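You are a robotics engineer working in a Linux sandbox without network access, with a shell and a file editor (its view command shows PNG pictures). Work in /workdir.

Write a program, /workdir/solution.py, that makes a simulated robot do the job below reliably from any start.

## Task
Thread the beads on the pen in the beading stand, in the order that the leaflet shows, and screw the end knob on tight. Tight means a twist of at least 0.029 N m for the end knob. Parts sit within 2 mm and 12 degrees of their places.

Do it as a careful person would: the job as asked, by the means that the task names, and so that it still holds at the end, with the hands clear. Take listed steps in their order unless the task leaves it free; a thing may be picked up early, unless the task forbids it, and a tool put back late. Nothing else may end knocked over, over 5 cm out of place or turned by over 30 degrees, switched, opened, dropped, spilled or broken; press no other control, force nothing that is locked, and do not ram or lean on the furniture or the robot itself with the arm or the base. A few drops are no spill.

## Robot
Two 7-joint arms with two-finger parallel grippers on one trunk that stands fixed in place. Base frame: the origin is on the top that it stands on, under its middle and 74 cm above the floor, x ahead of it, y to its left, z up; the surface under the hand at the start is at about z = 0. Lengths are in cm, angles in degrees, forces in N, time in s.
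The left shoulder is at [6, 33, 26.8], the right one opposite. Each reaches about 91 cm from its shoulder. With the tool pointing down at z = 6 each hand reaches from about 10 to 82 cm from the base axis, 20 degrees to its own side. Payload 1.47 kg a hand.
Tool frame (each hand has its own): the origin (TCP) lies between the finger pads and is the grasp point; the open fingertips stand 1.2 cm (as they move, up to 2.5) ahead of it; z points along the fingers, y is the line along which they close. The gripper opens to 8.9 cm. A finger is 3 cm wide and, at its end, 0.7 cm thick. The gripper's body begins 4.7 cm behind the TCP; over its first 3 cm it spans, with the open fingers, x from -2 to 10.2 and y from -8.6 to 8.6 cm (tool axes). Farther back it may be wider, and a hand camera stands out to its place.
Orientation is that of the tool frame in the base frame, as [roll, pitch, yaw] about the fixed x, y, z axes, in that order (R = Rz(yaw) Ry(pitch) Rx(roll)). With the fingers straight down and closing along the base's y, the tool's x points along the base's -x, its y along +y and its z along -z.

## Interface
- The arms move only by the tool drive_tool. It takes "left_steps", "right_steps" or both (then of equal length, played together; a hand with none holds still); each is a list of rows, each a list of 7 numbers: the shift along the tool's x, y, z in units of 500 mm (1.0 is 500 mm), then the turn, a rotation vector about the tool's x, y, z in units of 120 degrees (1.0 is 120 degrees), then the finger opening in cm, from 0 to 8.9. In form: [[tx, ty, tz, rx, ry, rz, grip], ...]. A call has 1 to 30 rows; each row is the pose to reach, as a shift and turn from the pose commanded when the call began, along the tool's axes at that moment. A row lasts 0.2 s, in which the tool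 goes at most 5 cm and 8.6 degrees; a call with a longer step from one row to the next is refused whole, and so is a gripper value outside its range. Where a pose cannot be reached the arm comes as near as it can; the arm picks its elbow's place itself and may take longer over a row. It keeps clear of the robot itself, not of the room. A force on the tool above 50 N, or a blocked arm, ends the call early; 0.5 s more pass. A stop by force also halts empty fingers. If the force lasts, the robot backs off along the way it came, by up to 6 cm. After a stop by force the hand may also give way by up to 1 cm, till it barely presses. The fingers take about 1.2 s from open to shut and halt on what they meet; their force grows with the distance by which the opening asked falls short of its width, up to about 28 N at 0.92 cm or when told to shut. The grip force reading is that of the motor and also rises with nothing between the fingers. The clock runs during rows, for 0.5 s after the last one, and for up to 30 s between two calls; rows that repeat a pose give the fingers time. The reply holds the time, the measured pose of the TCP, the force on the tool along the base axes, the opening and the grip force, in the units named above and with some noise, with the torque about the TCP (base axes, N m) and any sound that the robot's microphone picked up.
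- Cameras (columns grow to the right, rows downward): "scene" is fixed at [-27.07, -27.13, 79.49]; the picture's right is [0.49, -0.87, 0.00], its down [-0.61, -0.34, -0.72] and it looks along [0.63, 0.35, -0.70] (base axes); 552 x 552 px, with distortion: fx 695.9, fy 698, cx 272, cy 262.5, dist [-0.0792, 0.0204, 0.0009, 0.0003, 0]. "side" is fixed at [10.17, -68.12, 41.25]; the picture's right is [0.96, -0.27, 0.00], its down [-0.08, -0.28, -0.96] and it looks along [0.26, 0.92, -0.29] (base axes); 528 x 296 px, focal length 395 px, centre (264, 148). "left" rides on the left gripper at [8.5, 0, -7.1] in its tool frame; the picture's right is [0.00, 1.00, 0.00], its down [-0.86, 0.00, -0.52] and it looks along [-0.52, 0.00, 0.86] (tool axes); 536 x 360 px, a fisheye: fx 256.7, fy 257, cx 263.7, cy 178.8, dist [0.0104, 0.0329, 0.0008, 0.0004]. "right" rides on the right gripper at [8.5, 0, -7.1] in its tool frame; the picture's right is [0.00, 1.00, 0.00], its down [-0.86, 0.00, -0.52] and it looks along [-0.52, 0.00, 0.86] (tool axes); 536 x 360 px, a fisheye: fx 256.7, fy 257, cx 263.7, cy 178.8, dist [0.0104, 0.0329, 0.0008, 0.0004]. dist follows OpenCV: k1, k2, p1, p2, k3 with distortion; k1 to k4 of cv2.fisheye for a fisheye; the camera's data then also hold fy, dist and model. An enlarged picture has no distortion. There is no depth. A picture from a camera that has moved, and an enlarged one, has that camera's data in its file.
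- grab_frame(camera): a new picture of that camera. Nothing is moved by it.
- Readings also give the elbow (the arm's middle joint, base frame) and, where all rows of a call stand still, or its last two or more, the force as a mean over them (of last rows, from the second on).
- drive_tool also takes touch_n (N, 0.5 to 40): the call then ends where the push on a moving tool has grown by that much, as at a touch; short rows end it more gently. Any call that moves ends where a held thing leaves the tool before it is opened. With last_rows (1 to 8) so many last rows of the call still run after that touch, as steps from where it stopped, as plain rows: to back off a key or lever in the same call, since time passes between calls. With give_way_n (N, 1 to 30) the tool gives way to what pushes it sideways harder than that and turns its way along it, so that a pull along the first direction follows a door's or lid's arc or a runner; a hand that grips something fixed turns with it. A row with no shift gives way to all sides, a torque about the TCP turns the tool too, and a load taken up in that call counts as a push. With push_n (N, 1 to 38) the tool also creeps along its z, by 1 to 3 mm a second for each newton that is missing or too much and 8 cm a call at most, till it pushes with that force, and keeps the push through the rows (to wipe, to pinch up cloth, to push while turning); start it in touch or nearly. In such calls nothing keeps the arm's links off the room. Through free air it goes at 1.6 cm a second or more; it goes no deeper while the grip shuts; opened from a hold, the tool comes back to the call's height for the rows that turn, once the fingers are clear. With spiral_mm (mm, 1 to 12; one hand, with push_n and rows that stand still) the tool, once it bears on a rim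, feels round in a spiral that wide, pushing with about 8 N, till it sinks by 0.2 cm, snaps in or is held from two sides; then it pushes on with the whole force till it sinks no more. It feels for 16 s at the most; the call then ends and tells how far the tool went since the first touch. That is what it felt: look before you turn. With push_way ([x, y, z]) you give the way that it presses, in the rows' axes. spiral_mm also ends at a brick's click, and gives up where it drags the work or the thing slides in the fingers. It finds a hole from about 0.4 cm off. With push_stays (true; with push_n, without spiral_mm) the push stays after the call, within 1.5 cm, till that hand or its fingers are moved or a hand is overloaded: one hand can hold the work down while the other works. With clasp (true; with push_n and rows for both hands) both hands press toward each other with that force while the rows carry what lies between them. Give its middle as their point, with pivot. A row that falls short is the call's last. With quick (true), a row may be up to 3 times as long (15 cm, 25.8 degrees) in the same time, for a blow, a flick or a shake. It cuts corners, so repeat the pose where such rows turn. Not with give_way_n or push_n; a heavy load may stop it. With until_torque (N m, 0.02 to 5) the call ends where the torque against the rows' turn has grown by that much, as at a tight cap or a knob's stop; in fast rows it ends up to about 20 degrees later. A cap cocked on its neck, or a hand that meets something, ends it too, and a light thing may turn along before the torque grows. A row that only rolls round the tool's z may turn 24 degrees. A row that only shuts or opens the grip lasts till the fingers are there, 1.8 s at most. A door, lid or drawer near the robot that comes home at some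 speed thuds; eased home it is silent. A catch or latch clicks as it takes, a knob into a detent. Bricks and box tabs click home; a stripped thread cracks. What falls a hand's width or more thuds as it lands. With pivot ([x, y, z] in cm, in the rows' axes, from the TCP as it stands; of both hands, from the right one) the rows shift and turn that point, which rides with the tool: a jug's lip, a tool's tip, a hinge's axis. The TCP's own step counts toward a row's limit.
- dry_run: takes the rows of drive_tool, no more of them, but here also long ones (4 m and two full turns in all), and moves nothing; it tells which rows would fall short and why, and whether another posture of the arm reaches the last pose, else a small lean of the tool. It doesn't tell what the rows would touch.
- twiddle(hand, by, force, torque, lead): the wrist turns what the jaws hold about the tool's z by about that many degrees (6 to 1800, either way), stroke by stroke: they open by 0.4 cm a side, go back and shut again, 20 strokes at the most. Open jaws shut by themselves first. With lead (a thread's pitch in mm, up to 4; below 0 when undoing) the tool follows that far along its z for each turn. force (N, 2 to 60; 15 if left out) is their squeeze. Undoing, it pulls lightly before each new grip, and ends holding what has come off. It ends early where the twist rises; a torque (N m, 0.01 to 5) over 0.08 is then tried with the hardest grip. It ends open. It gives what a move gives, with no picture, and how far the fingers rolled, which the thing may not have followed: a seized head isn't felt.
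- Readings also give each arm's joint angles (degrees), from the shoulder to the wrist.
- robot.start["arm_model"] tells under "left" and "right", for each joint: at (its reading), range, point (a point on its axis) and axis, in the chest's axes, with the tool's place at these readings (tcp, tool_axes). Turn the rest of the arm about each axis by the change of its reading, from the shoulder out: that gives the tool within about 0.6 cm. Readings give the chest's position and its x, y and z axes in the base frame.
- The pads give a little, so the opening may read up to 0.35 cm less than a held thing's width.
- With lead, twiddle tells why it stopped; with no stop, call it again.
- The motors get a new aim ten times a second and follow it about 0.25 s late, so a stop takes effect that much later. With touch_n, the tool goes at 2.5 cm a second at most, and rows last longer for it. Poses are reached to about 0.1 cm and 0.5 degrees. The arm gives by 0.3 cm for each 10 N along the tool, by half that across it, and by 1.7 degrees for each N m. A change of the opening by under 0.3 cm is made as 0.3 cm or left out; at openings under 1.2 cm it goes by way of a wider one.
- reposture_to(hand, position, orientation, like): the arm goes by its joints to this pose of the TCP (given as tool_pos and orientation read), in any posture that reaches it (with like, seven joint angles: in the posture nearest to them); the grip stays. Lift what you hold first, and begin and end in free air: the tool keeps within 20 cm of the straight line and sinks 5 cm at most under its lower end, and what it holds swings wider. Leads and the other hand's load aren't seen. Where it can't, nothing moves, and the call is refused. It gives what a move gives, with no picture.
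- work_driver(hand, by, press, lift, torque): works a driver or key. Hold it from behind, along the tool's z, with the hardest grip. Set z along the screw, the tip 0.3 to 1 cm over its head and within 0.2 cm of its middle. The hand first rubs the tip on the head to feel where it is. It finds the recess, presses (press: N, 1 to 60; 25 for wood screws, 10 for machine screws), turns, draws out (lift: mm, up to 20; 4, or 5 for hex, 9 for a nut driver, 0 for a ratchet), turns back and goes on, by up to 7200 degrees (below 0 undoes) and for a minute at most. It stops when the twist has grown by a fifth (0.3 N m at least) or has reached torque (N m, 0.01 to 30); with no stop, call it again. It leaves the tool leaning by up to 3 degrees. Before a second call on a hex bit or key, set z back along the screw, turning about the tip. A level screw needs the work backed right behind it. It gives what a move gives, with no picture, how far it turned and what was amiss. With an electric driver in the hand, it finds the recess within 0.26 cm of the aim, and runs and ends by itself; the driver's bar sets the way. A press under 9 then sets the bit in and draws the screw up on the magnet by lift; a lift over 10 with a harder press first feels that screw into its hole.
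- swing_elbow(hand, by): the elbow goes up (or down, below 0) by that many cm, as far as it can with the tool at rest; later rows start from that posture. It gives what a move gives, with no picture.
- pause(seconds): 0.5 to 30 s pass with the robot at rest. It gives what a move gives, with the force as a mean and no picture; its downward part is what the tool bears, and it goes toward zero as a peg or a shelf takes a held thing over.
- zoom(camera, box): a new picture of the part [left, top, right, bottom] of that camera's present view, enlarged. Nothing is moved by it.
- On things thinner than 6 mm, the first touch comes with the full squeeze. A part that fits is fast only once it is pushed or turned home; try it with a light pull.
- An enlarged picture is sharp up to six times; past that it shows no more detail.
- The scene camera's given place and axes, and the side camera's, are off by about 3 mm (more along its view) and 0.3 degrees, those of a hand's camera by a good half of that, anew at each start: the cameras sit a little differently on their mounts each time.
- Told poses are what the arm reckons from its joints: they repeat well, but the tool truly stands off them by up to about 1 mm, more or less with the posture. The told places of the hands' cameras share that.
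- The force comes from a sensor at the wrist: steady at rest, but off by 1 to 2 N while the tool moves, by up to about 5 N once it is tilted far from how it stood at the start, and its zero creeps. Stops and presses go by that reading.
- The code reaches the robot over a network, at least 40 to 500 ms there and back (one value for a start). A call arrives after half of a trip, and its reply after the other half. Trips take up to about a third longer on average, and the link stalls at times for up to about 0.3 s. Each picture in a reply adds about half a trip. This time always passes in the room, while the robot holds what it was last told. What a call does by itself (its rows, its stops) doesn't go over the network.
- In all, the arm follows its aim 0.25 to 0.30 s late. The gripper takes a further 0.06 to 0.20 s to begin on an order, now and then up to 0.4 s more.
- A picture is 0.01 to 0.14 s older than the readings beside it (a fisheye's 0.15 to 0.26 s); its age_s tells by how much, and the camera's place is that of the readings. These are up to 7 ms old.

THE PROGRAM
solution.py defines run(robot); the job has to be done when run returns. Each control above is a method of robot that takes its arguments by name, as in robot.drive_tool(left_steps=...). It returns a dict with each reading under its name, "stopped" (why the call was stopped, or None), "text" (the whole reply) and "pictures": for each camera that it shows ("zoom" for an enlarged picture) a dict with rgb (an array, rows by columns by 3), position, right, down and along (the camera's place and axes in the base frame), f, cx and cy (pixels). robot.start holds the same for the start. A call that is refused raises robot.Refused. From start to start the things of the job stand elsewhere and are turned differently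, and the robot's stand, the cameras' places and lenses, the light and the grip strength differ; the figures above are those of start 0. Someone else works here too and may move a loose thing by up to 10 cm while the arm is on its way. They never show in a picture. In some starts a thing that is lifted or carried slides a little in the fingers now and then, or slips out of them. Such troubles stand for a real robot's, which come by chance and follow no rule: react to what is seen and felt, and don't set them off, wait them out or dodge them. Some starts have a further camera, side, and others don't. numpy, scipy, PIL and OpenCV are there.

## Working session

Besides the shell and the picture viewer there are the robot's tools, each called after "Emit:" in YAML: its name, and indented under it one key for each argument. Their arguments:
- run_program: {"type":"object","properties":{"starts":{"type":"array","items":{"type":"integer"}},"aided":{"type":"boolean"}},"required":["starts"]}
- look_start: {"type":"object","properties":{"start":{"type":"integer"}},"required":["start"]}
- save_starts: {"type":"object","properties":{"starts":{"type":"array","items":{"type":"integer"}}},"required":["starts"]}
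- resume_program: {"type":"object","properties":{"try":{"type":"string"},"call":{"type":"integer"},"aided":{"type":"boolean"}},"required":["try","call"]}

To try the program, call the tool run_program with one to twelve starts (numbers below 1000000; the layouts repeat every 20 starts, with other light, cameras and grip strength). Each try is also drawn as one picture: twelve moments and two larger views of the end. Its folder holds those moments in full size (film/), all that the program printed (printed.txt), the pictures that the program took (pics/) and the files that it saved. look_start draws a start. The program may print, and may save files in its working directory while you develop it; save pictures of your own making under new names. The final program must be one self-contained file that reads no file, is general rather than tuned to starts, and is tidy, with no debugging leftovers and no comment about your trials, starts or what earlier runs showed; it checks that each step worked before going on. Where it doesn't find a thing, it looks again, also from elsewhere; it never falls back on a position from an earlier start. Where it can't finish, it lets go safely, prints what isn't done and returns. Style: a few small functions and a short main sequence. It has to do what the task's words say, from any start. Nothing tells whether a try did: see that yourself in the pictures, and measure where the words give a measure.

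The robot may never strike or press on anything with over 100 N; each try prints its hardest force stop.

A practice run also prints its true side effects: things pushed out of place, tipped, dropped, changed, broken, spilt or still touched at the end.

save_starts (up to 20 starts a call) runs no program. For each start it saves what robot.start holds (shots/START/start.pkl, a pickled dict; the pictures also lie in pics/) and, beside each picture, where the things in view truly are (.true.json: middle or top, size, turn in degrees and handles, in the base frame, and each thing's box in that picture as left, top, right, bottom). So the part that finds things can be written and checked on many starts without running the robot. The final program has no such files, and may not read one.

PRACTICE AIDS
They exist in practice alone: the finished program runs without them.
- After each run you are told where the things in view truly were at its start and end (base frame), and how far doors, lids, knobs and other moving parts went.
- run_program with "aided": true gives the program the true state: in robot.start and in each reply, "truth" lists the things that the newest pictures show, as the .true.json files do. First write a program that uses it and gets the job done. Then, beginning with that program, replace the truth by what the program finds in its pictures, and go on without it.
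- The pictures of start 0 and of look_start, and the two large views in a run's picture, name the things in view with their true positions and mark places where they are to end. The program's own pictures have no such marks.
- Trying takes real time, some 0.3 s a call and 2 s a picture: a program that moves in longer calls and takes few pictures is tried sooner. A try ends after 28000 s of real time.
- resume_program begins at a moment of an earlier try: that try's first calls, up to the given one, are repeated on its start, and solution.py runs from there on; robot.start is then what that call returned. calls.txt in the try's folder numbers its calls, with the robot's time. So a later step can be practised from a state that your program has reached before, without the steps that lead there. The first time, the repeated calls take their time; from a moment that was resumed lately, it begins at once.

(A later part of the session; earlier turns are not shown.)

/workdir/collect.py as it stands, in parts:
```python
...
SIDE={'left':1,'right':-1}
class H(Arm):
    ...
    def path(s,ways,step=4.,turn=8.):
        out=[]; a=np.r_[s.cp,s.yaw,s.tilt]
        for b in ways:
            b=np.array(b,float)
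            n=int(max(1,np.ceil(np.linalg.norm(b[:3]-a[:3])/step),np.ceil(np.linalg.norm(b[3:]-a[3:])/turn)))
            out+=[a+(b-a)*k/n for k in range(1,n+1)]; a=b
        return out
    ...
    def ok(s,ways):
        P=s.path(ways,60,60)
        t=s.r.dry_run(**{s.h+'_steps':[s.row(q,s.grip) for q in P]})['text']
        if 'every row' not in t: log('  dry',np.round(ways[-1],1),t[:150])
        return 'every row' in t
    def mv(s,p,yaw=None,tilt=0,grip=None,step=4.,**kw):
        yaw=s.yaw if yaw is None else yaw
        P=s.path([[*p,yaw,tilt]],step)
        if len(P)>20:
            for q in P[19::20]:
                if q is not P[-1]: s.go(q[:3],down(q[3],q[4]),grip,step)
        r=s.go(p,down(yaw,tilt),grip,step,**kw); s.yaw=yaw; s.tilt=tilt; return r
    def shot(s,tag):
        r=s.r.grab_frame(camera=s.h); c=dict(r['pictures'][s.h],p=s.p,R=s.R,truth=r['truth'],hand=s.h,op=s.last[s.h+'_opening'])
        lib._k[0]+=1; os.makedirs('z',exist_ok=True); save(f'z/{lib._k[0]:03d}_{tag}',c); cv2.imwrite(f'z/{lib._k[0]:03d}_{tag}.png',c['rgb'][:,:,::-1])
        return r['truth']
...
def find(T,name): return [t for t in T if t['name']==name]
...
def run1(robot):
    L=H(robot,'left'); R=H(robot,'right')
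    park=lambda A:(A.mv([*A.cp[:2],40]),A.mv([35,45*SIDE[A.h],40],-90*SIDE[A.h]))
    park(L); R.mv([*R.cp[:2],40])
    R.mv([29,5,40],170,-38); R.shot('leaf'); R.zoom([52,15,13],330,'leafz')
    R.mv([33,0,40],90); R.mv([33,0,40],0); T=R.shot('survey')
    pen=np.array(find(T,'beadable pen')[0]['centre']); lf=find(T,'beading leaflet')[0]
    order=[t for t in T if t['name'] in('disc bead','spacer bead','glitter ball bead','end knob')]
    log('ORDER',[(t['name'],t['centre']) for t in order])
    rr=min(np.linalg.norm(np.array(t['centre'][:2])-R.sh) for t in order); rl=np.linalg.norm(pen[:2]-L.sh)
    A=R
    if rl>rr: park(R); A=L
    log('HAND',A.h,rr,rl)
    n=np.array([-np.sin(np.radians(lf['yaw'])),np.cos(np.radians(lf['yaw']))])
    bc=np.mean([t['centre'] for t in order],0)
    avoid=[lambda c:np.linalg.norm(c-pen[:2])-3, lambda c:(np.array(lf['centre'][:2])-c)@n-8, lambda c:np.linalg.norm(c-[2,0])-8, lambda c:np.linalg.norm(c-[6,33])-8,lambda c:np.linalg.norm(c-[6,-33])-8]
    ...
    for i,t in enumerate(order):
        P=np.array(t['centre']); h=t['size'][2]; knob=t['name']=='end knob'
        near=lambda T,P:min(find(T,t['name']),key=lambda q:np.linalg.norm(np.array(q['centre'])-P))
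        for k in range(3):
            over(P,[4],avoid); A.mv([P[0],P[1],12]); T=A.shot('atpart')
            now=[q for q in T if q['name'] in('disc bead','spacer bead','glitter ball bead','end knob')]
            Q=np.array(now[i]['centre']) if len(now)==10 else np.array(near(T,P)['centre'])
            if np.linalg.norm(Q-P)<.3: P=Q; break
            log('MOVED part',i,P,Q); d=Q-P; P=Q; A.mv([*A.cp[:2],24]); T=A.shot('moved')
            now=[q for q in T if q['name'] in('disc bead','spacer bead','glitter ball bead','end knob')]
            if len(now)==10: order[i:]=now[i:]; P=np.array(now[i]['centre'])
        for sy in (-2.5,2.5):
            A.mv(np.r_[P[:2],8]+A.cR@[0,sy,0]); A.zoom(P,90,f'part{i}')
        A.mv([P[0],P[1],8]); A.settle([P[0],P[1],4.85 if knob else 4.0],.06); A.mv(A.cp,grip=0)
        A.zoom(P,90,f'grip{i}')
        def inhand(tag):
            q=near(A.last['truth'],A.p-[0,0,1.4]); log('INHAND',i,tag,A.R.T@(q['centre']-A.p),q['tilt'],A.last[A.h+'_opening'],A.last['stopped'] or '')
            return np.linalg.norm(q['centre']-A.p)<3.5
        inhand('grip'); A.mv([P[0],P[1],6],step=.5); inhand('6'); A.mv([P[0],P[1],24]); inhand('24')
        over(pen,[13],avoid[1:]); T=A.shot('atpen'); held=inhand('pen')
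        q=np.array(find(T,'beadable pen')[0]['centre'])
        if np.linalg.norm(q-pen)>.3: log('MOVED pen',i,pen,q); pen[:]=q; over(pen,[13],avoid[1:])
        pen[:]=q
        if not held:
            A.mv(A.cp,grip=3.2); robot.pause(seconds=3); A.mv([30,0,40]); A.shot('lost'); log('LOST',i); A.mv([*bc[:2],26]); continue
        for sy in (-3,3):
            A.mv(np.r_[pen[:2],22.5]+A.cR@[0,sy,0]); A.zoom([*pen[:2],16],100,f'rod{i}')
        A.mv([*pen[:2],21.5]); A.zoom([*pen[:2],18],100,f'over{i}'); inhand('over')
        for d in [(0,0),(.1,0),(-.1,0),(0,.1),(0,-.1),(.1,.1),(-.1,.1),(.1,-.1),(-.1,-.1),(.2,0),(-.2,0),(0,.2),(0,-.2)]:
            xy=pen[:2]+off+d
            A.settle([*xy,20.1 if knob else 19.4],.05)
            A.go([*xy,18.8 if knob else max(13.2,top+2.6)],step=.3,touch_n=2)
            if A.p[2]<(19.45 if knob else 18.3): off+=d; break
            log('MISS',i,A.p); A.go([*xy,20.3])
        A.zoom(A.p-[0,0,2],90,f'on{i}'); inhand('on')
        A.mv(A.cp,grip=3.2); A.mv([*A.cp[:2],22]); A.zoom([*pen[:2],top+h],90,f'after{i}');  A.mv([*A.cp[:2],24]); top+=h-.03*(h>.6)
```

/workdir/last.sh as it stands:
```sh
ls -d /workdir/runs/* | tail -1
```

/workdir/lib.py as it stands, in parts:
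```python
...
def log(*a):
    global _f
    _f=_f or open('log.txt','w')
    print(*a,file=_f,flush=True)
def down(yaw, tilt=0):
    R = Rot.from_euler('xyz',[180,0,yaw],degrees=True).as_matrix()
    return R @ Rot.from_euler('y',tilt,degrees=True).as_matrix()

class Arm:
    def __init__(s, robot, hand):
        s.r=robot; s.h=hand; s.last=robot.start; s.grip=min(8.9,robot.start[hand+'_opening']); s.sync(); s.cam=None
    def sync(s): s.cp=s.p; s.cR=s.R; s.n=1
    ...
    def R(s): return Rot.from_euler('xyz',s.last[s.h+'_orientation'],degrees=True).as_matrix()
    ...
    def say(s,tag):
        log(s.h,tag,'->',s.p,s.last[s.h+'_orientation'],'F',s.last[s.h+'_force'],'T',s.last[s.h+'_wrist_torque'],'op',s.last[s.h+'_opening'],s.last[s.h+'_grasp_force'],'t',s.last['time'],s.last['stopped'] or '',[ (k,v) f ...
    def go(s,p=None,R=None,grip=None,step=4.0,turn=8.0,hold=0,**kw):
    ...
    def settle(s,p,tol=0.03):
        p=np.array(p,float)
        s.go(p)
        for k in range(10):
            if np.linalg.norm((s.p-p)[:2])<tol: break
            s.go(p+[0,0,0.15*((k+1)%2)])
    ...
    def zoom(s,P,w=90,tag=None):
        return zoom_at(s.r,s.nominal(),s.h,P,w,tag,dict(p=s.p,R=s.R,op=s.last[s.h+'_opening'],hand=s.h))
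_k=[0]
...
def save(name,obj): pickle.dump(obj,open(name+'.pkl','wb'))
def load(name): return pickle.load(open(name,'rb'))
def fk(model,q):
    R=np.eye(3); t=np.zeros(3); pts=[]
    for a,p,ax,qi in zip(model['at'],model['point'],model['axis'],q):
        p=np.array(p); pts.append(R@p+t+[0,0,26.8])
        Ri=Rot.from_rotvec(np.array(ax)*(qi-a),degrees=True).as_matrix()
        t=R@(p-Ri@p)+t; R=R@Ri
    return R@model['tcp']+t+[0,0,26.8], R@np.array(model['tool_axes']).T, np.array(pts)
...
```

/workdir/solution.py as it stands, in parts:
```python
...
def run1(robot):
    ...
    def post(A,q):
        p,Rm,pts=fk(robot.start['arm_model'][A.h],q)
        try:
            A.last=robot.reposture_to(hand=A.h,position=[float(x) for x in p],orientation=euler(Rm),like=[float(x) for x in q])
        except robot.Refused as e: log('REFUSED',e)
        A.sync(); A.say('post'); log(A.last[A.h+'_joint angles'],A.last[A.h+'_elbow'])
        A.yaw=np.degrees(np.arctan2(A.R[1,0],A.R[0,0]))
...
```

View /workdir/v/a.png

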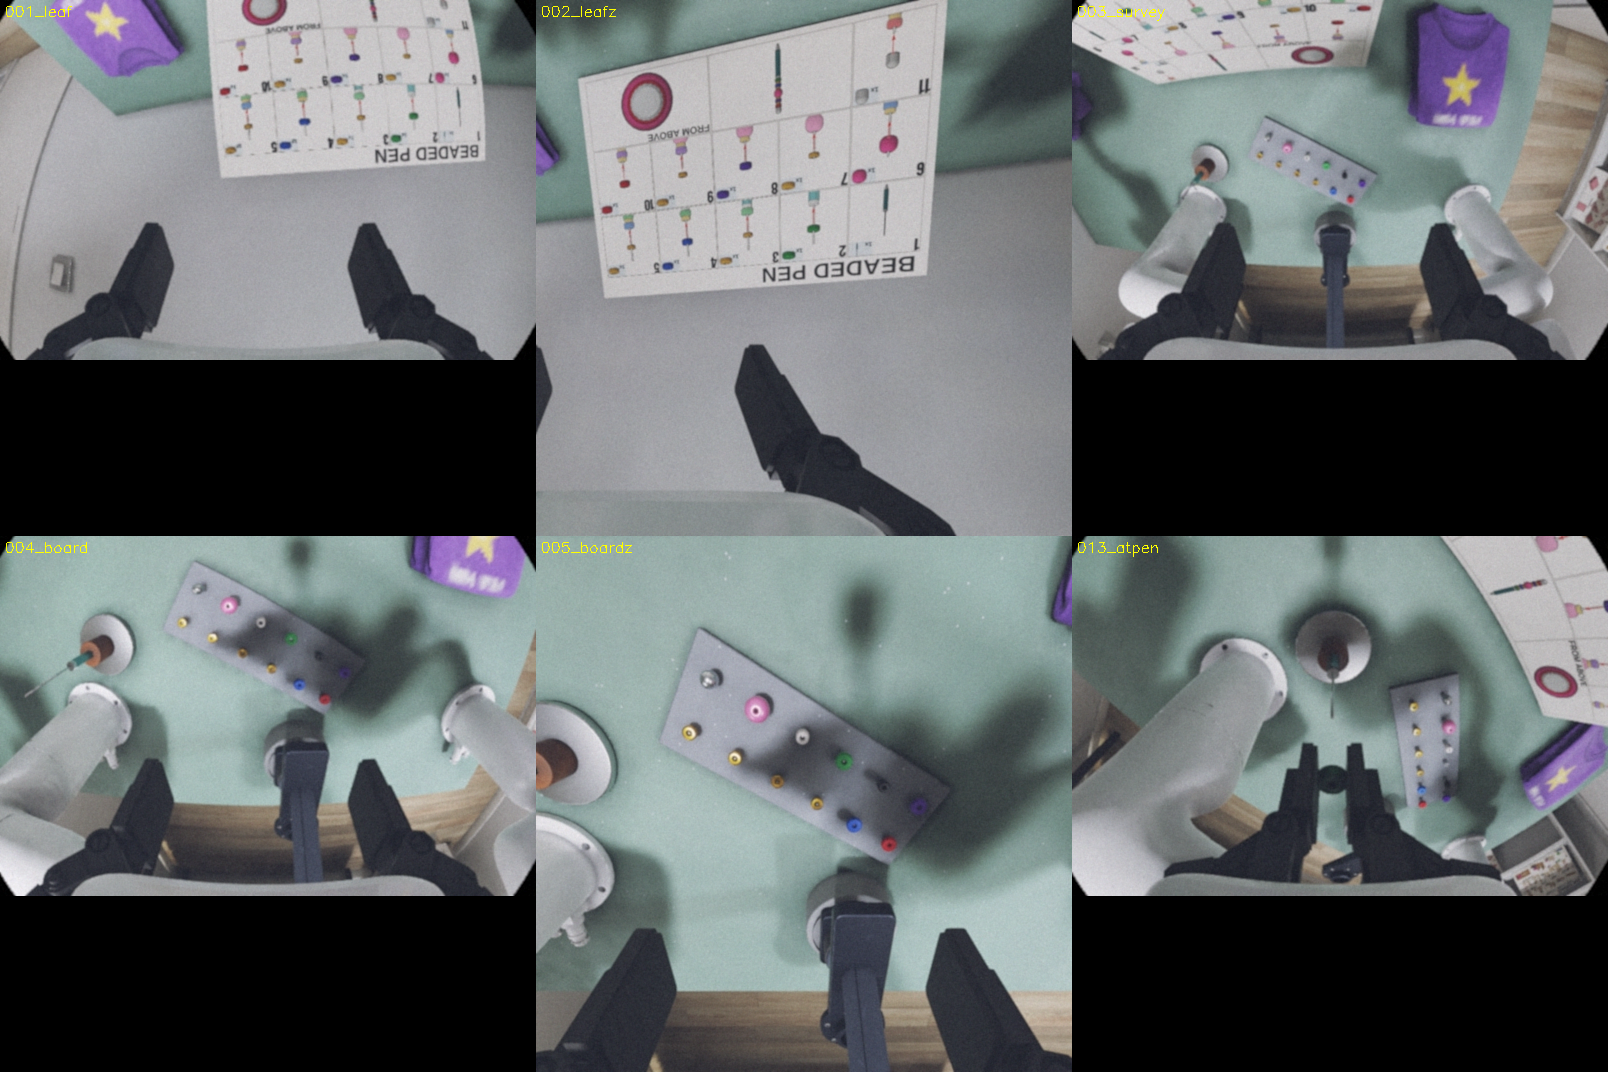

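```bash
cd /workdir && python - <<'E'
from lib import *
np.set_printoptions(precision=6)
c=load('runs/010_start4/z/010_part0.pkl'); print({k:v for k,v in c.items() if k!='rgb'})
E
grep -E 'go \[(17.9|18.|18.1) ' runs/010_start4/log.txt | cut -c1-130 | sed -n 1,60p
```

```text
{'position': array([17.68, 10.58, 14.99]), 'right': array([ 0.9663, -0.2572, -0.0015]), 'down': array([-0.2197, -0.8284,  0.5153]), 'along': array([-0.1337, -0.4977, -0.857 ]), 'f': 1448.8, 'cx': 15.2, 'cy': 182.1, 'age_s': 0.198, 'P': array([18. ,  1.7,  2.6]), 'p': array([15.53,  2.37,  7.96]), 'R': array([[ 0.255445,  0.966823,  0.000446],
       [ 0.966822, -0.255446,  0.001687],
       [ 0.001745,  0.      , -0.999998]]), 'op': 3.19, 'hand': 'right'}
right go [18.   1.7 24. ] -> [17.95  1.71 23.98] [180.0, -0.2, 74.9] F [0.0, -0.1, 0.1] T [0.01, 0.0, 0.0] op 3.19 0.1 t 21.6  
right go [18.   1.7 12. ] -> [17.97  1.73 12.04] [-180.0, -0.1, 74.8] F [-0.2, -0.3, 0.2] T [0.06, -0.02, 0.01] op 3.19 0.1 t 22.9
right go [18.   1.7  8. ] -> [18.02  1.72  7.98] [180.0, -0.2, 75.2] F [0.0, 0.0, 0.3] T [0.0, 0.0, 0.0] op 3.19 0.0 t 26.7  
right go [18.   1.7  4. ] -> [17.98  1.73  4.03] [-179.9, -0.1, 75.1] F [-0.2, -0.3, 0.2] T [0.05, -0.03, 0.01] op 3.19 0.0 t 27.6
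right go [18.   1.7  4. ] -> [18.06  1.7   4.04] [-179.9, -0.1, 75.1] F [-0.1, -0.2, 0.1] T [0.02, -0.02, 0.0] op 1.48 27.6 t 29.0
right go [18.   1.7  6. ] -> [17.98  1.76  6.  ] [-180.0, -0.1, 75.1] F [-0.3, -0.3, 0.2] T [0.04, -0.06, 0.0] op 1.48 27.8 t 30.7
right go [18.   1.7 24. ] -> [17.97  1.65 23.99] [-179.9, -0.1, 75.2] F [-0.3, -0.2, -0.2] T [0.03, -0.05, 0.0] op 1.48 28.1 t 32.
right go [18.  27.5 24. ] -> [18.04 27.54 24.01] [179.8, 0.0, 45.0] F [-0.2, -0.4, 0.2] T [0.08, -0.04, -0.01] op 1.48 27.3 t 34.6
right go [18.  27.5 21.5] -> [17.98 27.5  21.45] [180.0, 0.0, 45.0] F [-0.4, 0.3, 0.2] T [-0.03, -0.04, 0.02] op 1.48 27.8 t 38.1 
right go [18.  27.5 19.4] -> [17.98 27.5  19.51] [-179.9, -0.1, 45.0] F [0.1, -0.3, -0.2] T [0.06, 0.01, 0.01] op 1.48 27.8 t 39.2
right go [18.  27.5 13.2] -> [18.01 27.53 13.19] [180.0, 0.0, 45.0] F [-0.3, -0.4, 0.0] T [0.07, -0.05, 0.0] op 1.48 28.1 t 44.3  
right go [18.   27.51 13.2 ] -> [18.01 27.52 13.18] [180.0, 0.0, 45.0] F [-0.1, -0.2, 0.2] T [0.03, -0.03, 0.0] op 3.16 0.1 t 45.8
right go [18.   27.51 22.  ] -> [18.01 27.49 22.03] [-179.9, 0.0, 45.0] F [-0.4, -0.3, -0.1] T [0.03, -0.08, 0.0] op 3.16 0.0 t 47
right go [18.   27.51 24.  ] -> [18.   27.43 23.98] [180.0, 0.0, 45.0] F [-0.7, -0.5, 0.0] T [0.07, -0.1, 0.0] op 3.16 0.1 t 48.1 
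right go [18.  27.5 24. ] -> [18.01 27.52 24.04] [-179.7, -0.1, 44.8] F [-0.3, -0.1, 0.0] T [0.03, -0.05, -0.01] op 1.12 27.5 t 62
right go [18.  27.5 21.5] -> [17.98 27.5  21.48] [179.7, 0.0, 45.2] F [-0.3, -0.4, -0.2] T [0.07, -0.05, 0.0] op 1.12 27.7 t 66.8 
right go [18.  27.5 19.4] -> [17.99 27.47 19.53] [179.7, -0.1, 45.3] F [-0.3, 0.1, 0.3] T [0.0, -0.04, -0.01] op 1.12 28.1 t 67.9 
right go [18.  27.5 13.2] -> [17.93 27.5  13.19] [179.7, 0.0, 45.3] F [-0.4, 0.2, -0.1] T [-0.02, -0.06, -0.01] op 1.12 27.8 t 72.
right go [18.  27.5 24. ] -> [18.21 27.52 23.95] [-179.8, 0.2, 44.8] F [0.0, -0.1, 0.0] T [0.02, 0.0, -0.01] op 1.48 27.9 t 97.5  
right go [18.  27.5 21.5] -> [18.06 27.52 21.47] [179.8, -0.1, 45.0] F [0.1, -0.1, -0.1] T [0.01, 0.01, -0.01] op 1.48 28.1 t 101.
right go [18.  27.5 19.4] -> [17.98 27.51 19.41] [179.8, -0.1, 45.0] F [0.0, -0.2, 0.1] T [0.04, 0.0, 0.0] op 1.48 28.4 t 103.6  
right go [18.   27.5  13.22] -> [17.99 27.45 13.2 ] [179.8, 0.0, 45.0] F [-0.2, -0.1, 0.0] T [0.03, -0.03, -0.01] op 1.48 27.7 t 1
right go [18.   27.49 13.22] -> [18.01 27.46 13.23] [179.8, -0.1, 45.0] F [-0.1, -0.1, -0.1] T [0.02, -0.02, 0.0] op 3.16 0.0 t 10
right go [18.   27.48 22.  ] -> [18.03 27.5  22.02] [179.8, -0.1, 45.0] F [0.2, -0.6, 0.2] T [0.12, 0.03, -0.03] op 3.16 0.1 t 111
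right go [18.   27.49 24.  ] -> [17.94 27.5  24.03] [179.8, -0.1, 45.0] F [0.2, -0.2, -0.1] T [0.04, 0.03, -0.01] op 3.16 0.1 t 11
right go [18.  27.5 24. ] -> [18.07 27.52 24.04] [179.8, -0.3, 44.6] F [-0.2, -0.2, 0.1] T [0.04, -0.06, 0.0] op 1.12 28.7 t 127.0
right go [18.  27.5 21.5] -> [17.9  27.52 21.51] [-180.0, 0.3, 45.2] F [-0.1, 0.0, -0.3] T [0.0, -0.01, -0.01] op 1.12 28.2 t 130.
right go [18.  27.5 19.4] -> [17.96 27.46 19.37] [179.9, 0.4, 45.1] F [0.2, -0.1, -0.2] T [0.02, 0.02, -0.01] op 1.12 28.3 t 131.6
right go [18.   27.5  19.55] -> [17.97 27.47 19.52] [179.9, 0.3, 45.1] F [-0.1, 0.0, -0.4] T [0.0, -0.02, -0.01] op 1.12 28.1 t 13
right go [18.   27.5  13.99] -> [17.96 27.52 13.97] [179.9, 0.3, 45.1] F [-0.1, -0.1, 0.2] T [0.02, -0.02, 0.0] op 1.12 27.9 t 137
right go [18.  27.5 24. ] -> [18.02 27.6  23.95] [180.0, 0.6, 45.0] F [0.4, 0.1, 0.2] T [0.01, 0.04, 0.0] op 2.04 27.6 t 156.4  
right go [18.  27.5 21.5] -> [18.08 27.45 21.5 ] [-179.9, -0.2, 45.3] F [-0.3, -0.1, -0.2] T [0.03, -0.04, -0.02] op 2.04 27.6 t 1
right go [18.  27.5 19.4] -> [18.04 27.53 19.4 ] [-179.9, -0.3, 45.3] F [0.0, -0.2, 0.4] T [0.03, -0.01, -0.01] op 2.04 27.3 t 160
right go [18.   27.5  19.55] -> [18.03 27.5  19.57] [-179.9, -0.3, 45.3] F [0.2, -0.2, 0.1] T [0.04, 0.03, -0.01] op 2.04 27.9 t 1
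right go [18.   27.5  14.49] -> [18.04 27.5  14.48] [-179.9, -0.2, 45.3] F [0.0, 0.1, 0.2] T [-0.02, -0.02, 0.0] op 2.04 27.9 t 16
right go [18.  27.5 24. ] -> [18.02 27.53 24.15] [180.0, 0.0, 45.2] F [0.1, -0.2, 0.3] T [0.05, -0.01, -0.02] op 1.2 27.9 t 184.0 
right go [18.  27.5 21.5] -> [18.12 27.39 21.58] [180.0, -0.1, 45.1] F [0.1, -0.2, 0.4] T [0.03, -0.02, -0.01] op 1.2 28.0 t 187.4
right go [18.  27.5 19.4] -> [18.   27.48 19.44] [-180.0, -0.2, 45.2] F [0.1, 0.2, 0.5] T [-0.01, 0.0, -0.01] op 1.2 28.2 t 188.6 
right go [18.   27.5  16.26] -> [17.92 27.52 16.19] [-180.0, -0.1, 45.2] F [-0.1, -0.3, 0.1] T [0.05, -0.03, -0.01] op 1.2 27.8 t 
right go [18.  27.5 24. ] -> [18.   27.53 24.03] [-179.9, -0.1, 45.2] F [-0.2, 0.0, 0.1] T [0.01, -0.05, -0.01] op 1.48 28.0 t 211
right go [18.  27.5 21.5] -> [18.06 27.53 21.46] [-179.8, 0.3, 44.7] F [0.2, -0.3, 0.1] T [0.05, -0.01, 0.0] op 1.48 28.3 t 214.5 
right go [18.  27.5 19.4] -> [17.94 27.52 19.41] [-179.8, 0.3, 44.9] F [0.1, 0.0, 0.4] T [0.01, 0.0, -0.02] op 1.48 27.9 t 215.6  
right go [18.   27.5  19.55] -> [17.96 27.49 19.5 ] [-179.8, 0.3, 44.8] F [-0.2, -0.2, 0.2] T [0.05, -0.04, -0.01] op 1.48 28.5 t 
right go [18.   27.5  16.76] -> [17.99 27.56 16.77] [-179.8, 0.3, 44.8] F [0.0, -0.1, -0.1] T [0.03, -0.01, 0.0] op 1.48 28.0 t 21
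right go [18.   27.51 16.76] -> [18.01 27.56 16.77] [-179.8, 0.3, 44.8] F [0.0, -0.3, 0.0] T [0.05, -0.02, 0.0] op 3.16 0.1 t 220.
right go [18.   27.52 22.  ] -> [18.01 27.52 21.97] [-179.8, 0.3, 44.8] F [-0.2, -0.4, 0.0] T [0.08, -0.04, -0.01] op 3.16 0.1 t 2
right go [18.   27.52 24.  ] -> [18.   27.51 23.96] [-179.8, 0.3, 44.8] F [0.1, -0.1, 0.0] T [0.03, 0.01, -0.01] op 3.16 0.2 t 222
right go [18.  27.5 24. ] -> [18.1  27.54 23.91] [-179.9, 0.3, 44.7] F [0.2, -0.2, 0.0] T [0.04, 0.01, 0.0] op 1.15 28.1 t 238.9  
right go [18.  27.5 21.5] -> [17.99 27.52 21.46] [180.0, -0.3, 45.2] F [0.1, 0.0, 0.0] T [0.02, 0.01, -0.01] op 1.15 27.8 t 242.6 
right go [18.  27.5 19.4] -> [18.08 27.49 19.45] [-180.0, -0.4, 45.2] F [0.4, -0.4, -0.1] T [0.08, 0.06, -0.01] op 1.15 28.0 t 243
right go [18.   27.5  19.55] -> [18.02 27.5  19.53] [-180.0, -0.3, 45.2] F [0.0, 0.0, 0.0] T [0.02, -0.02, 0.0] op 1.15 27.7 t 244
right go [18.   27.5  17.53] -> [17.98 27.52 17.53] [179.9, -0.3, 45.2] F [0.2, -0.3, 0.1] T [0.06, 0.03, -0.01] op 1.15 27.8 t 24
right go [18.   27.5  17.53] -> [18.   27.51 17.55] [-180.0, -0.3, 45.2] F [-0.1, -0.2, 0.3] T [0.04, -0.01, -0.01] op 3.16 0.0 t 
right go [18.  27.5 22. ] -> [17.98 27.5  21.96] [179.9, -0.3, 45.2] F [0.0, -0.1, 0.0] T [0.03, 0.0, 0.0] op 3.16 0.0 t 249.2  
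right go [18.  27.5 24. ] -> [17.97 27.49 23.98] [179.9, -0.4, 45.2] F [0.3, -0.3, 0.1] T [0.07, 0.04, -0.01] op 3.16 0.1 t 250.2 
right go [18.  27.5 24. ] -> [17.92 27.54 24.08] [-179.9, -0.1, 45.1] F [0.1, -0.1, 0.1] T [0.03, 0.01, -0.01] op 1.48 27.9 t 269.
right go [18.  27.5 21.5] -> [18.16 27.43 21.55] [-179.9, -0.1, 45.0] F [0.7, -0.1, 0.6] T [0.04, 0.09, 0.0] op 1.48 27.7 t 273.2 
right go [18.  27.5 19.4] -> [18.02 27.52 19.43] [-179.9, -0.1, 45.1] F [0.3, -0.3, 0.2] T [0.07, 0.04, 0.0] op 1.48 28.1 t 274.3 
right go [18.   27.5  18.03] -> [18.01 27.5  17.98] [-179.9, -0.1, 45.1] F [0.0, -0.1, -0.1] T [0.03, 0.0, 0.0] op 1.48 28.3 t 275
right go [18.   27.5  18.02] -> [18.03 27.48 17.98] [-179.9, -0.1, 45.1] F [0.0, -0.2, 0.2] T [0.04, 0.0, 0.0] op 3.16 0.0 t 277.4
```

```bash
cd /workdir && cat > collect2.py <<'E'
import sys; sys.path.insert(0,'/workdir')
from lib import *
import lib
from collect import H,find,SIDE
def euler(R): return [float(x) for x in Rot.from_matrix(R).as_euler('xyz',degrees=True)]
NAMES=('disc bead','spacer bead','glitter ball bead','end knob')
def run(robot):
    try: run1(robot)
    except Exception:
        import traceback; log('EXC',traceback.format_exc())
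def run1(robot):
    A=H(robot,'left'); R=H(robot,'right')
    for B in (A,R): B.go([*B.cp[:2],42])
    q=[90,-35,-85,90,-35,100,-140]; p,Rm,_=fk(robot.start['arm_model']['right'],q)
    robot.reposture_to(hand='right',position=[float(x) for x in p],orientation=euler(Rm),like=q)
    p=[24,8,40]; az=np.degrees(np.arctan2(p[1]-33,p[0]-6))
    A.last=robot.reposture_to(hand='left',position=p,orientation=euler(down(-170)),like=[-az,-30,0,110,0,90,-170-az]); A.cp=np.array(p,float); A.cR=down(-170); A.n=9; A.yaw=-170; A.say('home'); log(A.last['left_joint angles'])
    T=A.shot('surveyf')
    A.mv(p,-170,-20); T=A.shot('leaf'); lf=find(T,'beading leaflet')[0]; A.zoom(lf['centre'],300,'leafz')
    A.mv([32,5,40],-90); A.mv([32,5,40],0); T=A.shot('survey')
    known={}
    def watch(T,tag):
        for t in T:
            if t['name'] in('beadable pen','beading leaflet','beading stand') or 'barrel' in t['name'] or 'shirt' in t['name']:
                k=t['name']; c=np.array(t['centre'])
                if k in known and min(np.linalg.norm(c-o) for o in known[k])>.25 and (len(known[k])>1 or not('barrel' in k or 'folded' in k)): log('MOVED',tag,k,known[k],c,t.get('yaw'),'t',A.last['time'])
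                if all(np.linalg.norm(c-o)>.25 for o in known.get(k,[])): known.setdefault(k,[]).append(c)
    watch(robot.start['truth'],'start'); watch(T,'survey')
    pen=np.array(find(T,'beadable pen')[0]['centre'])
    order=[t for t in T if t['name'] in NAMES]
    log('ORDER',[(t['name'][:4],t['centre']) for t in order])
    n=np.array([-np.sin(np.radians(lf['yaw'])),np.cos(np.radians(lf['yaw']))])
    bc=np.mean([t['centre'] for t in order],0)
    def clear(P,y,pen_too):
        Rm=down(y)[:2,:2]; pts=np.array([[10.2,2.5],[10.2,-2.5],[6,0],[0,8.6],[0,-8.6],[0,4],[0,-4],[-3,0]])@Rm.T+P[:2]
        c=[((np.array(lf['centre'][:2])-pts)@n).min()-6]
        if pen_too: c.append(np.linalg.norm(pts-pen[:2],axis=1).min()-2)
        return min(c+[5])
    def over(P,zs,pen_too,pref):
        for y in sorted(range(-165,76,15),key=lambda y:-clear(P,y,pen_too)+abs(y-pref)/100):
            if all(A.ok([[*A.cp[:2],24,A.yaw,0],[P[0],P[1],24,y,0],[P[0],P[1],zs,y,0],[P[0],P[1],zs,y+d,0]]) for d in (-10,10)): break
        else: raise Exception('NO YAW')
        A.mv([P[0],P[1],24],y); return y
    A.mv([bc[0]+3,bc[1],28],-45); A.shot('board'); A.zoom(bc,300,'boardz')
    A.mv(A.cp,grip=3.2)
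    top=9.35; off=np.zeros(2); pref=[-90,-60,-30,0][int(robot.start['left_tool_pos'][0]*100)%4]
    for i,t in enumerate(order):
        P=np.array(t['centre']); h=t['size'][2]; knob=t['name']=='end knob'
        near=lambda T,P:min(find(T,t['name']),key=lambda q:np.linalg.norm(np.array(q['centre'])-P))
        for k in range(3):
            over(P,4,True,pref); T=A.shot('atpart'); watch(T,f'atpart{i}')
            for sy in (-3,3):
                A.mv(np.r_[P[:2],10]+A.cR@[0,sy,0]); T=A.last['truth']; c=A.zoom(P,80,f'part{i}'); c['truth']=T; save(f'z/{lib._k[0]:03d}_part{i}',c); watch(T,f'part{i}')
            A.mv([P[0],P[1],8]); T=A.last['truth']
            Q=np.array(near(T,P)['centre'])
            if np.linalg.norm(Q-P)<.3: P=Q; break
            log('MOVED part',i,P,Q); A.mv([*A.cp[:2],24]); A.mv([32,5,40],0); T=A.shot('moved'); watch(T,'moved'); A.mv([32,5,24])
            now=[q for q in T if q['name'] in NAMES]; log('NOW',[(t['name'][:4],t['centre']) for t in now])
            if len(now)==10: order[i:]=now[i:]; P=np.array(now[i]['centre'])
        A.mv([P[0],P[1],4.85 if knob else 4.0]); A.mv(A.cp,grip=0)
        def inhand(tag):
            q=near(A.last['truth'],A.p-[0,0,1.4]); log('INHAND',i,tag,A.R.T@(q['centre']-A.p),q['tilt'],A.last[A.h+'_opening'],A.last['stopped'] or '', [l for l in A.last['text'].split('\n') if 'sound' in l or 'hear' in l] or '')
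            return np.linalg.norm(q['centre']-A.p)<3.5
        def zt(P,w,tag):
            c=A.zoom(P,w,tag); c['truth']=A.last['truth']; save(f'z/{lib._k[0]:03d}_{tag}',c)
        inhand('grip'); A.mv([P[0],P[1],6],step=.5); inhand('6'); A.mv([P[0],P[1],24]); held=inhand('24')
        if held:
            over(pen,13,False,pref); inhand('pen0'); T=A.shot('atpen'); A.last['truth']=T; held=inhand('pen'); watch(T,f'atpen{i}')
            q=np.array(find(T,'beadable pen')[0]['centre'])
            if np.linalg.norm(q-pen)>.3: log('MOVED pen',i,pen,q); pen[:]=q; over(pen,13,False,pref); A.shot('atpen')
            pen[:]=q
        if held:
            for sy in (-3,3):
                A.mv(np.r_[pen[:2],23.5]+A.cR@[0,sy,0]); zt([*pen[:2],15],90,f'rod{i}')
            A.mv([*pen[:2],21.5]); zt(A.p+A.R@[0,0,1.4],80,f'hand{i}'); held=inhand('over')
        if not held:
            log('LOST',i,A.last['text']); A.mv(A.cp,grip=3.2); A.mv([*A.cp[:2],24]); robot.pause(seconds=3); A.mv([32,5,40],0); T=A.shot('lost'); log('LOST',i,[q for q in T if q['name']==t['name']]); A.mv([*bc[:2],26]); continue
        q=near(A.last['truth'],A.p-[0,0,1.4]); o=q['centre']-A.p
        for d in [(0,0),(.1,0),(-.1,0),(0,.1),(0,-.1),(.1,.1),(-.1,.1),(.1,-.1),(-.1,-.1),(.2,0),(-.2,0),(0,.2),(0,-.2)]:
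            xy=pen[:2]+d-o[:2]; z0=17+h/2-o[2]
            A.settle([*xy,z0+.5],.05)
            A.go([*xy,z0-.8 if knob else max(13.2,top+2.6)],step=.3,touch_n=2)
            if A.p[2]<z0-(.25 if knob else .5): break
            log('MISS',i,A.p,z0); A.go([*xy,z0+1])
        zt(A.p-[0,0,2],90,f'on{i}'); inhand('on')
        A.mv(A.cp,grip=3.2); A.mv([*A.cp[:2],24]); zt([*pen[:2],top+h],90,f'after{i}'); top+=h-.03*(h>.6)
E
cp collect2.py solution.py
```

```text
(no output)
```

Emit:
run_program:
  starts: [24]
  aided: true

```text
start 24: the program ran to its end; ended at 123 s after 145 calls; force stops 0; side effects: none; picture: runs/014_start24/film.png
truly, at the start (base frame, cm): beadable pen middle [18.0, 27.5, 9.2], turned -90.0 degrees; disc bead middle [18.0, 1.7, 2.6], turned 60.0 degrees; spacer bead middle [20.3, 14.9, 2.5], turned 60.0 degrees; disc bead middle [11.9, 0.4, 2.6], turned 60.0 degrees; spacer bead middle [18.2, 11.3, 2.5], turned 60.0 degrees; glitter ball bead middle [22.2, 9.0, 3.1], turned 60.0 degrees; spacer bead middle [16.1, 7.6, 2.5], turned 60.0 degrees; disc bead middle [13.8, -5.6, 2.6], turned 60.0 degrees; spacer bead middle [14.0, 4.0, 2.5], turned 60.0 degrees; disc bead middle [9.8, -3.3, 2.6], turned 60.0 degrees; end knob middle [24.3, 12.6, 2.9], turned 60.0 degrees; beading leaflet middle [46.4, 15.6, 13.3], turned -90.0 degrees; beading stand middle [18.0, 27.5, 2.6], turned -90.0 degrees; folded purple t-shirt middle [38.0, -23.0, 3.1], turned -89.0 degrees; folded purple t-shirt middle [39.0, -22.6, 1.0], turned -91.0 degrees; barrel bead middle [20.1, 5.3, 2.9], turned 60.0 degrees
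truly, at the end (base frame, cm): beadable pen middle [18.0, 27.6, 9.2], turned -90.0 degrees; disc bead middle [18.0, 27.7, 9.8], turned -88.0 degrees; spacer bead middle [18.0, 27.7, 10.4], turned -95.0 degrees; disc bead middle [18.0, 27.7, 11.0], turned 60.0 degrees; spacer bead middle [18.2, 11.3, 2.5], turned 60.0 degrees; glitter ball bead middle [22.2, 9.0, 3.1], turned 60.0 degrees; spacer bead middle [16.1, 7.6, 2.5], turned 60.0 degrees; disc bead middle [13.8, -5.6, 2.6], turned 60.0 degrees; spacer bead middle [14.0, 4.0, 2.5], turned 60.0 degrees; disc bead middle [9.8, -3.3, 2.6], turned 60.0 degrees; end knob middle [24.3, 12.6, 2.9], turned 60.0 degrees; beading stand middle [18.0, 27.6, 2.6], turned -89.0 degrees; barrel bead middle [20.1, 5.3, 2.9], turned 60.0 degrees; bead board middle [17.1, 4.7, 1.3], turned -120.0 degrees; beading leaflet middle [46.4, 15.6, 13.3], turned -90.0 degrees; barrel bead middle [15.9, -1.9, 2.9], turned 60.0 degrees
```

```bash
cd /workdir; grep -E 'MOVED|LOST|EXC|MISS|NOW|Error|dry|INHAND . (grip|over)' $(sh last.sh)/log.txt | cut -c1-200 | head -50
```

```text
INHAND 0 grip [0.   0.02 1.39] 0 1.52  
INHAND 0 over [ 0.01 -0.03  1.4 ] 0 1.52  
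INHAND 1 grip [0.11 0.01 1.51] 1 1.18  
INHAND 1 over [ 0.08 -0.    1.55] 1 1.18  
MISS 1 [17.96 27.42 18.75] 18.8
MISS 1 [18.02 27.38 18.77] 18.8
MISS 1 [17.88 27.47 18.78] 18.8
MISS 1 [17.95 27.54 18.8 ] 18.8
INHAND 2 grip [0.01 0.01 1.41] 0 1.52  
INHAND 2 over [ 0.12 -0.05  1.43] 0 1.52  
  dry [ 18.2  11.3   4.  -40.    0. ] left hand would fall short: row 1 (row 1: the arm would meet the robot's body; short by 10.7 cm and 0.0 degrees; another posture of the arm reaches th
  dry [ 18.2  11.3   4.  -55.    0. ] left hand would fall short: row 1 (row 1: the arm would meet the robot's body; short by 10.7 cm and 0.0 degrees; another posture of the arm reaches th
  dry [ 18.2  11.3   4.  -25.    0. ] left hand would fall short: row 1 (row 1: the arm would meet the robot's body; short by 10.7 cm and 0.0 degrees; another posture of the arm reaches th
  dry [ 18.2  11.3   4.  -70.    0. ] left hand would fall short: row 1 (row 1: the arm would meet the robot's body; short by 10.7 cm and 0.0 degrees; another posture of the arm reaches th
  dry [ 18.2  11.3   4.  -10.    0. ] left hand would fall short: row 1 (row 1: the arm would meet the robot's body; short by 10.7 cm and 0.0 degrees; another posture of the arm reaches th
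  dry [ 18.2  11.3   4.  -85.    0. ] left hand would fall short: row 1, 2 (row 1: the arm would meet the robot's body; short by 10.7 cm and 0.0 degrees; another posture of the arm reaches
  dry [18.2 11.3  4.   5.   0. ] left hand would fall short: row 1, 2 (row 1: the arm would meet the robot's body; short by 10.7 cm and 0.0 degrees; another posture of the arm reaches
  dry [  18.2   11.3    4.  -100.     0. ] left hand would fall short: row 1, 2 (row 1: the arm would meet the robot's body; short by 10.7 cm and 0.0 degrees; another posture of the arm reaches
  dry [18.2 11.3  4.  20.   0. ] left hand would fall short: row 1, 2 (row 1: the arm would meet the robot's body; short by 10.7 cm and 0.0 degrees; another posture of the arm reaches
  dry [  18.2   11.3    4.  -115.     0. ] left hand would fall short: row 1, 2 (row 1: the arm would meet the robot's body; short by 10.7 cm and 0.0 degrees; another posture of the arm reaches
  dry [18.2 11.3  4.  35.   0. ] left hand would fall short: row 1, 2 (row 1: the arm would meet the robot's body; short by 10.7 cm and 0.0 degrees; another posture of the arm reaches
  dry [  18.2   11.3    4.  -130.     0. ] left hand would fall short: row 1, 2 (row 1: the arm would meet the robot's body; short by 10.7 cm and 0.0 degrees; another posture of the arm reaches
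  dry [18.2 11.3  4.  50.   0. ] left hand would fall short: row 1, 2 (row 1: the arm would meet the robot's body; short by 10.7 cm and 0.0 degrees; another posture of the arm reaches
  dry [  18.2   11.3    4.  -145.     0. ] left hand would fall short: row 1, 2 (row 1: the arm would meet the robot's body; short by 10.7 cm and 0.0 degrees; another posture of the arm reaches
  dry [  18.2   11.3    4.  -160.     0. ] left hand would fall short: row 1, 2 (row 1: the arm would meet the robot's body; short by 10.7 cm and 0.0 degrees; another posture of the arm reaches
  dry [  18.2   11.3    4.  -175.     0. ] left hand would fall short: row 1, 2 (row 1: the arm would meet the robot's body; short by 10.7 cm and 0.0 degrees; another posture of the arm reaches
  dry [18.2 11.3  4.  65.   0. ] left hand would fall short: row 1, 2 (row 1: the arm would meet the robot's body; short by 10.7 cm and 0.0 degrees; another posture of the arm reaches
EXC Traceback (most recent call last):
```

```bash
cd /workdir && D=$(sh last.sh); grep -vE '^  dry' $D/log.txt | cut -c1-190 | tail -62 | head -52; tail -30 $D/calls.txt | head -14 | cut -c1-300
```

```text
left go [17.93 27.43 19.8 ] -> [17.87 27.43 19.76] [-179.8, 0.1, -29.8] F [-0.1, 0.4, -0.1] T [-0.07, -0.03, -0.01] op 1.18 27.3 t 68.0  
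left go [18.03 27.43 19.3 ] -> [18.03 27.39 19.35] [-179.8, 0.1, -29.8] F [-0.2, 0.0, 0.1] T [-0.01, -0.04, -0.02] op 1.18 27.8 t 68.8  
left go [18.03 27.43 13.2 ] -> [18.02 27.38 18.77] [-179.8, 0.1, -29.8] F [-0.2, 0.1, 0.7] T [-0.02, -0.04, 0.0] op 1.18 27.8 t 70.2 stopped in row 4 (left hand): the force on the tool chang
MISS 1 [18.02 27.38 18.77] 18.8
left go [18.03 27.43 19.8 ] -> [18.04 27.44 19.85] [-179.8, 0.1, -29.8] F [0.1, 0.0, 0.0] T [-0.01, 0.01, -0.01] op 1.18 27.8 t 71.0  
left go [17.83 27.43 19.3 ] -> [17.85 27.49 19.3 ] [-179.8, 0.1, -29.8] F [-0.4, -0.2, 0.2] T [0.02, -0.07, -0.01] op 1.18 27.7 t 72.1  
left go [17.83 27.43 19.45] -> [17.85 27.48 19.41] [-179.8, 0.1, -29.8] F [-0.3, 0.2, 0.0] T [-0.04, -0.06, 0.0] op 1.18 27.9 t 73.0  
left go [17.83 27.43 19.3 ] -> [17.84 27.47 19.3 ] [-179.8, 0.1, -29.8] F [-0.1, 0.0, 0.2] T [0.0, -0.02, -0.01] op 1.18 28.0 t 73.8  
left go [17.83 27.43 13.2 ] -> [17.88 27.47 18.78] [-179.8, 0.1, -29.8] F [0.3, 0.0, 0.8] T [-0.01, 0.04, 0.0] op 1.18 27.8 t 75.2 stopped in row 4 (left hand): the force on the tool changed
MISS 1 [17.88 27.47 18.78] 18.8
left go [17.83 27.43 19.8 ] -> [17.78 27.38 19.75] [-179.8, 0.2, -29.8] F [0.0, 0.0, 0.0] T [0.0, -0.03, 0.0] op 1.18 28.2 t 76.0  
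left go [17.93 27.53 19.3 ] -> [17.94 27.56 19.33] [-179.8, 0.1, -29.7] F [-0.1, 0.0, 0.0] T [0.0, -0.03, 0.0] op 1.18 27.9 t 76.9  
left go [17.93 27.53 13.2 ] -> [17.95 27.54 18.8 ] [-179.8, 0.1, -29.8] F [-0.1, -0.1, 0.8] T [0.0, -0.03, 0.0] op 1.18 27.5 t 78.3 stopped in row 4 (left hand): the force on the tool change
MISS 1 [17.95 27.54 18.8 ] 18.8
left go [17.93 27.53 19.8 ] -> [17.93 27.56 19.74] [-179.8, 0.2, -29.8] F [-0.3, -0.1, 0.0] T [0.0, -0.06, -0.01] op 1.18 28.0 t 79.1  
left go [17.93 27.33 19.3 ] -> [17.91 27.3  19.32] [-179.8, 0.1, -29.8] F [0.1, 0.1, 0.1] T [-0.02, 0.01, 0.0] op 1.18 27.6 t 80.0  
left go [17.93 27.33 13.2 ] -> [17.88 27.32 13.18] [-179.8, 0.0, -29.8] F [-0.1, 0.2, 0.0] T [-0.04, -0.04, -0.01] op 1.18 27.5 t 84.8  
INHAND 1 on [0.03 0.01 1.58] 1 1.18  
left go [17.92 27.33 13.2 ] -> [17.88 27.32 13.19] [-179.8, 0.0, -29.8] F [-0.1, 0.1, 0.2] T [-0.04, -0.03, -0.01] op 3.18 0.1 t 86.4  
left go [17.91 27.33 24.  ] -> [17.91 27.35 13.92] [-179.8, 0.0, -29.8] F [0.0, 0.2, 0.3] T [-0.03, -0.01, 0.0] op 3.18 0.0 t 87.2  
left go [11.9  0.4 24. ] -> [11.87  0.49 24.14] [179.8, -0.2, -30.2] F [-0.2, 0.0, 0.1] T [-0.01, -0.03, -0.01] op 3.18 0.1 t 90.6  
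left go [13.4  3.  10. ] -> [13.31  2.87 10.06] [179.8, -0.2, -30.2] F [-0.1, 0.0, -0.1] T [-0.02, -0.03, -0.01] op 3.18 0.1 t 93.0  
left go [10.4 -2.2 10. ] -> [10.26 -2.31 10.03] [179.9, -0.1, -30.2] F [-0.1, -0.1, 0.1] T [0.01, -0.03, 0.0] op 3.18 0.1 t 94.2  
left go [11.9  0.4  8. ] -> [11.8   0.32  8.03] [179.7, -0.2, -30.2] F [0.3, 0.1, -0.2] T [-0.02, 0.03, 0.0] op 3.18 0.0 t 95.2  
left go [11.9  0.4  4. ] -> [11.9   0.41  4.01] [179.8, -0.1, -30.2] F [-0.1, -0.1, 0.2] T [0.01, -0.03, -0.01] op 3.18 0.1 t 96.2  
left go [11.9  0.4  4. ] -> [11.89  0.42  4.01] [179.8, -0.2, -30.2] F [0.1, -0.1, 0.1] T [0.01, 0.0, 0.0] op 1.52 28.5 t 97.7  
INHAND 2 grip [0.01 0.01 1.41] 0 1.52  
left go [11.9  0.4  6. ] -> [11.82  0.33  6.  ] [179.8, -0.2, -30.2] F [0.0, -0.3, 0.0] T [0.04, 0.0, -0.01] op 1.52 27.9 t 99.1  
INHAND 2 6 [ 0.08 -0.02  1.4 ] 0 1.52  
left go [11.9  0.4 24. ] -> [11.89  0.46 24.03] [179.8, -0.1, -30.2] F [0.1, 0.0, 0.0] T [-0.02, 0.01, -0.01] op 1.52 28.4 t 100.8  
INHAND 2 24 [ 0.12 -0.01  1.43] 0 1.52  
left go [18.  27.4 24. ] -> [18.06 27.41 23.89] [179.9, -0.1, -30.3] F [-0.2, -0.3, 0.1] T [0.03, -0.05, -0.01] op 1.52 28.2 t 103.0  
INHAND 2 pen0 [ 0.04 -0.01  1.39] 0 1.52  
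INHAND 2 pen [ 0.04 -0.01  1.39] 0 1.52  
left go [19.5 30.2 23.5] -> [19.61 30.21 23.39] [179.7, -0.2, -30.2] F [-0.1, 0.0, 0.4] T [-0.01, -0.03, -0.01] op 1.52 27.2 t 104.0  
left go [16.5 25.  23.5] -> [16.52 25.04 23.46] [179.8, -0.2, -30.3] F [0.0, 0.0, 0.2] T [0.0, -0.02, 0.0] op 1.52 28.4 t 105.2  
left go [18.  27.6 21.5] -> [18.07 27.62 21.43] [179.8, -0.2, -30.2] F [-0.4, -0.2, 0.4] T [0.02, -0.07, -0.01] op 1.52 28.1 t 106.2  
INHAND 2 over [ 0.12 -0.05  1.43] 0 1.52  
left go [17.87 27.62 19.33] -> [17.94 27.59 19.27] [179.8, -0.2, -30.2] F [-0.3, -0.1, 0.0] T [0.0, -0.04, -0.01] op 1.52 28.2 t 107.8  
left go [17.87 27.62 19.48] -> [17.96 27.6  19.41] [179.8, -0.2, -30.3] F [0.0, -0.1, 0.5] T [0.0, 0.0, 0.0] op 1.52 27.6 t 108.6  
left go [17.87 27.62 19.33] -> [17.94 27.59 19.3 ] [179.8, -0.2, -30.2] F [0.1, 0.1, 0.2] T [-0.02, 0.01, 0.0] op 1.52 28.0 t 109.5  
left go [17.87 27.62 19.48] -> [17.92 27.6  19.41] [179.8, -0.2, -30.3] F [-0.1, -0.2, 0.1] T [0.02, -0.03, -0.01] op 1.52 27.5 t 110.3  
left go [17.87 27.62 19.33] -> [17.92 27.6  19.29] [179.8, -0.2, -30.2] F [-0.3, 0.1, 0.1] T [-0.02, -0.05, -0.01] op 1.52 28.1 t 111.2  
left go [17.87 27.62 19.48] -> [17.93 27.61 19.4 ] [179.8, -0.2, -30.3] F [-0.1, 0.0, 0.0] T [0.0, -0.03, -0.01] op 1.52 27.7 t 112.0  
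left go [17.87 27.62 19.33] -> [17.82 27.61 19.29] [179.8, -0.2, -30.3] F [0.1, -0.2, 0.1] T [0.02, -0.01, -0.01] op 1.52 28.0 t 112.8  
left go [17.87 27.62 19.48] -> [17.91 27.61 19.43] [179.8, -0.1, -30.3] F [-0.4, -0.5, -0.2] T [0.05, -0.05, -0.01] op 1.52 27.8 t 113.7  
left go [17.87 27.62 13.22] -> [17.87 27.6  13.23] [179.8, -0.2, -30.2] F [0.1, -0.3, 0.1] T [0.04, 0.0, -0.01] op 1.52 27.8 t 118.5  
INHAND 2 on [ 0.11 -0.07  1.43] 0 1.52  
left go [17.87 27.62 13.22] -> [17.86 27.6  13.21] [179.8, -0.2, -30.3] F [-0.1, -0.2, 0.1] T [0.01, -0.02, 0.0] op 3.18 0.1 t 119.9  
left go [17.87 27.62 24.  ] -> [17.88 27.6  13.32] [179.8, -0.2, -30.3] F [0.0, -0.3, 0.2] T [0.03, -0.01, -0.01] op 3.18 0.1 t 120.8  
EXC Traceback (most recent call last):
  File "solution.py", line 8, in run
116 107.8 s drive_tool
117 108.6 s drive_tool
118 109.5 s drive_tool
119 110.3 s drive_tool
120 111.2 s drive_tool
121 112.0 s drive_tool
122 112.8 s drive_tool
123 113.7 s drive_tool
124 118.5 s drive_tool
125 118.6 s zoom
126 119.9 s drive_tool
127 120.8 s drive_tool
128 120.9 s zoom
129 121.0 s dry_run
```

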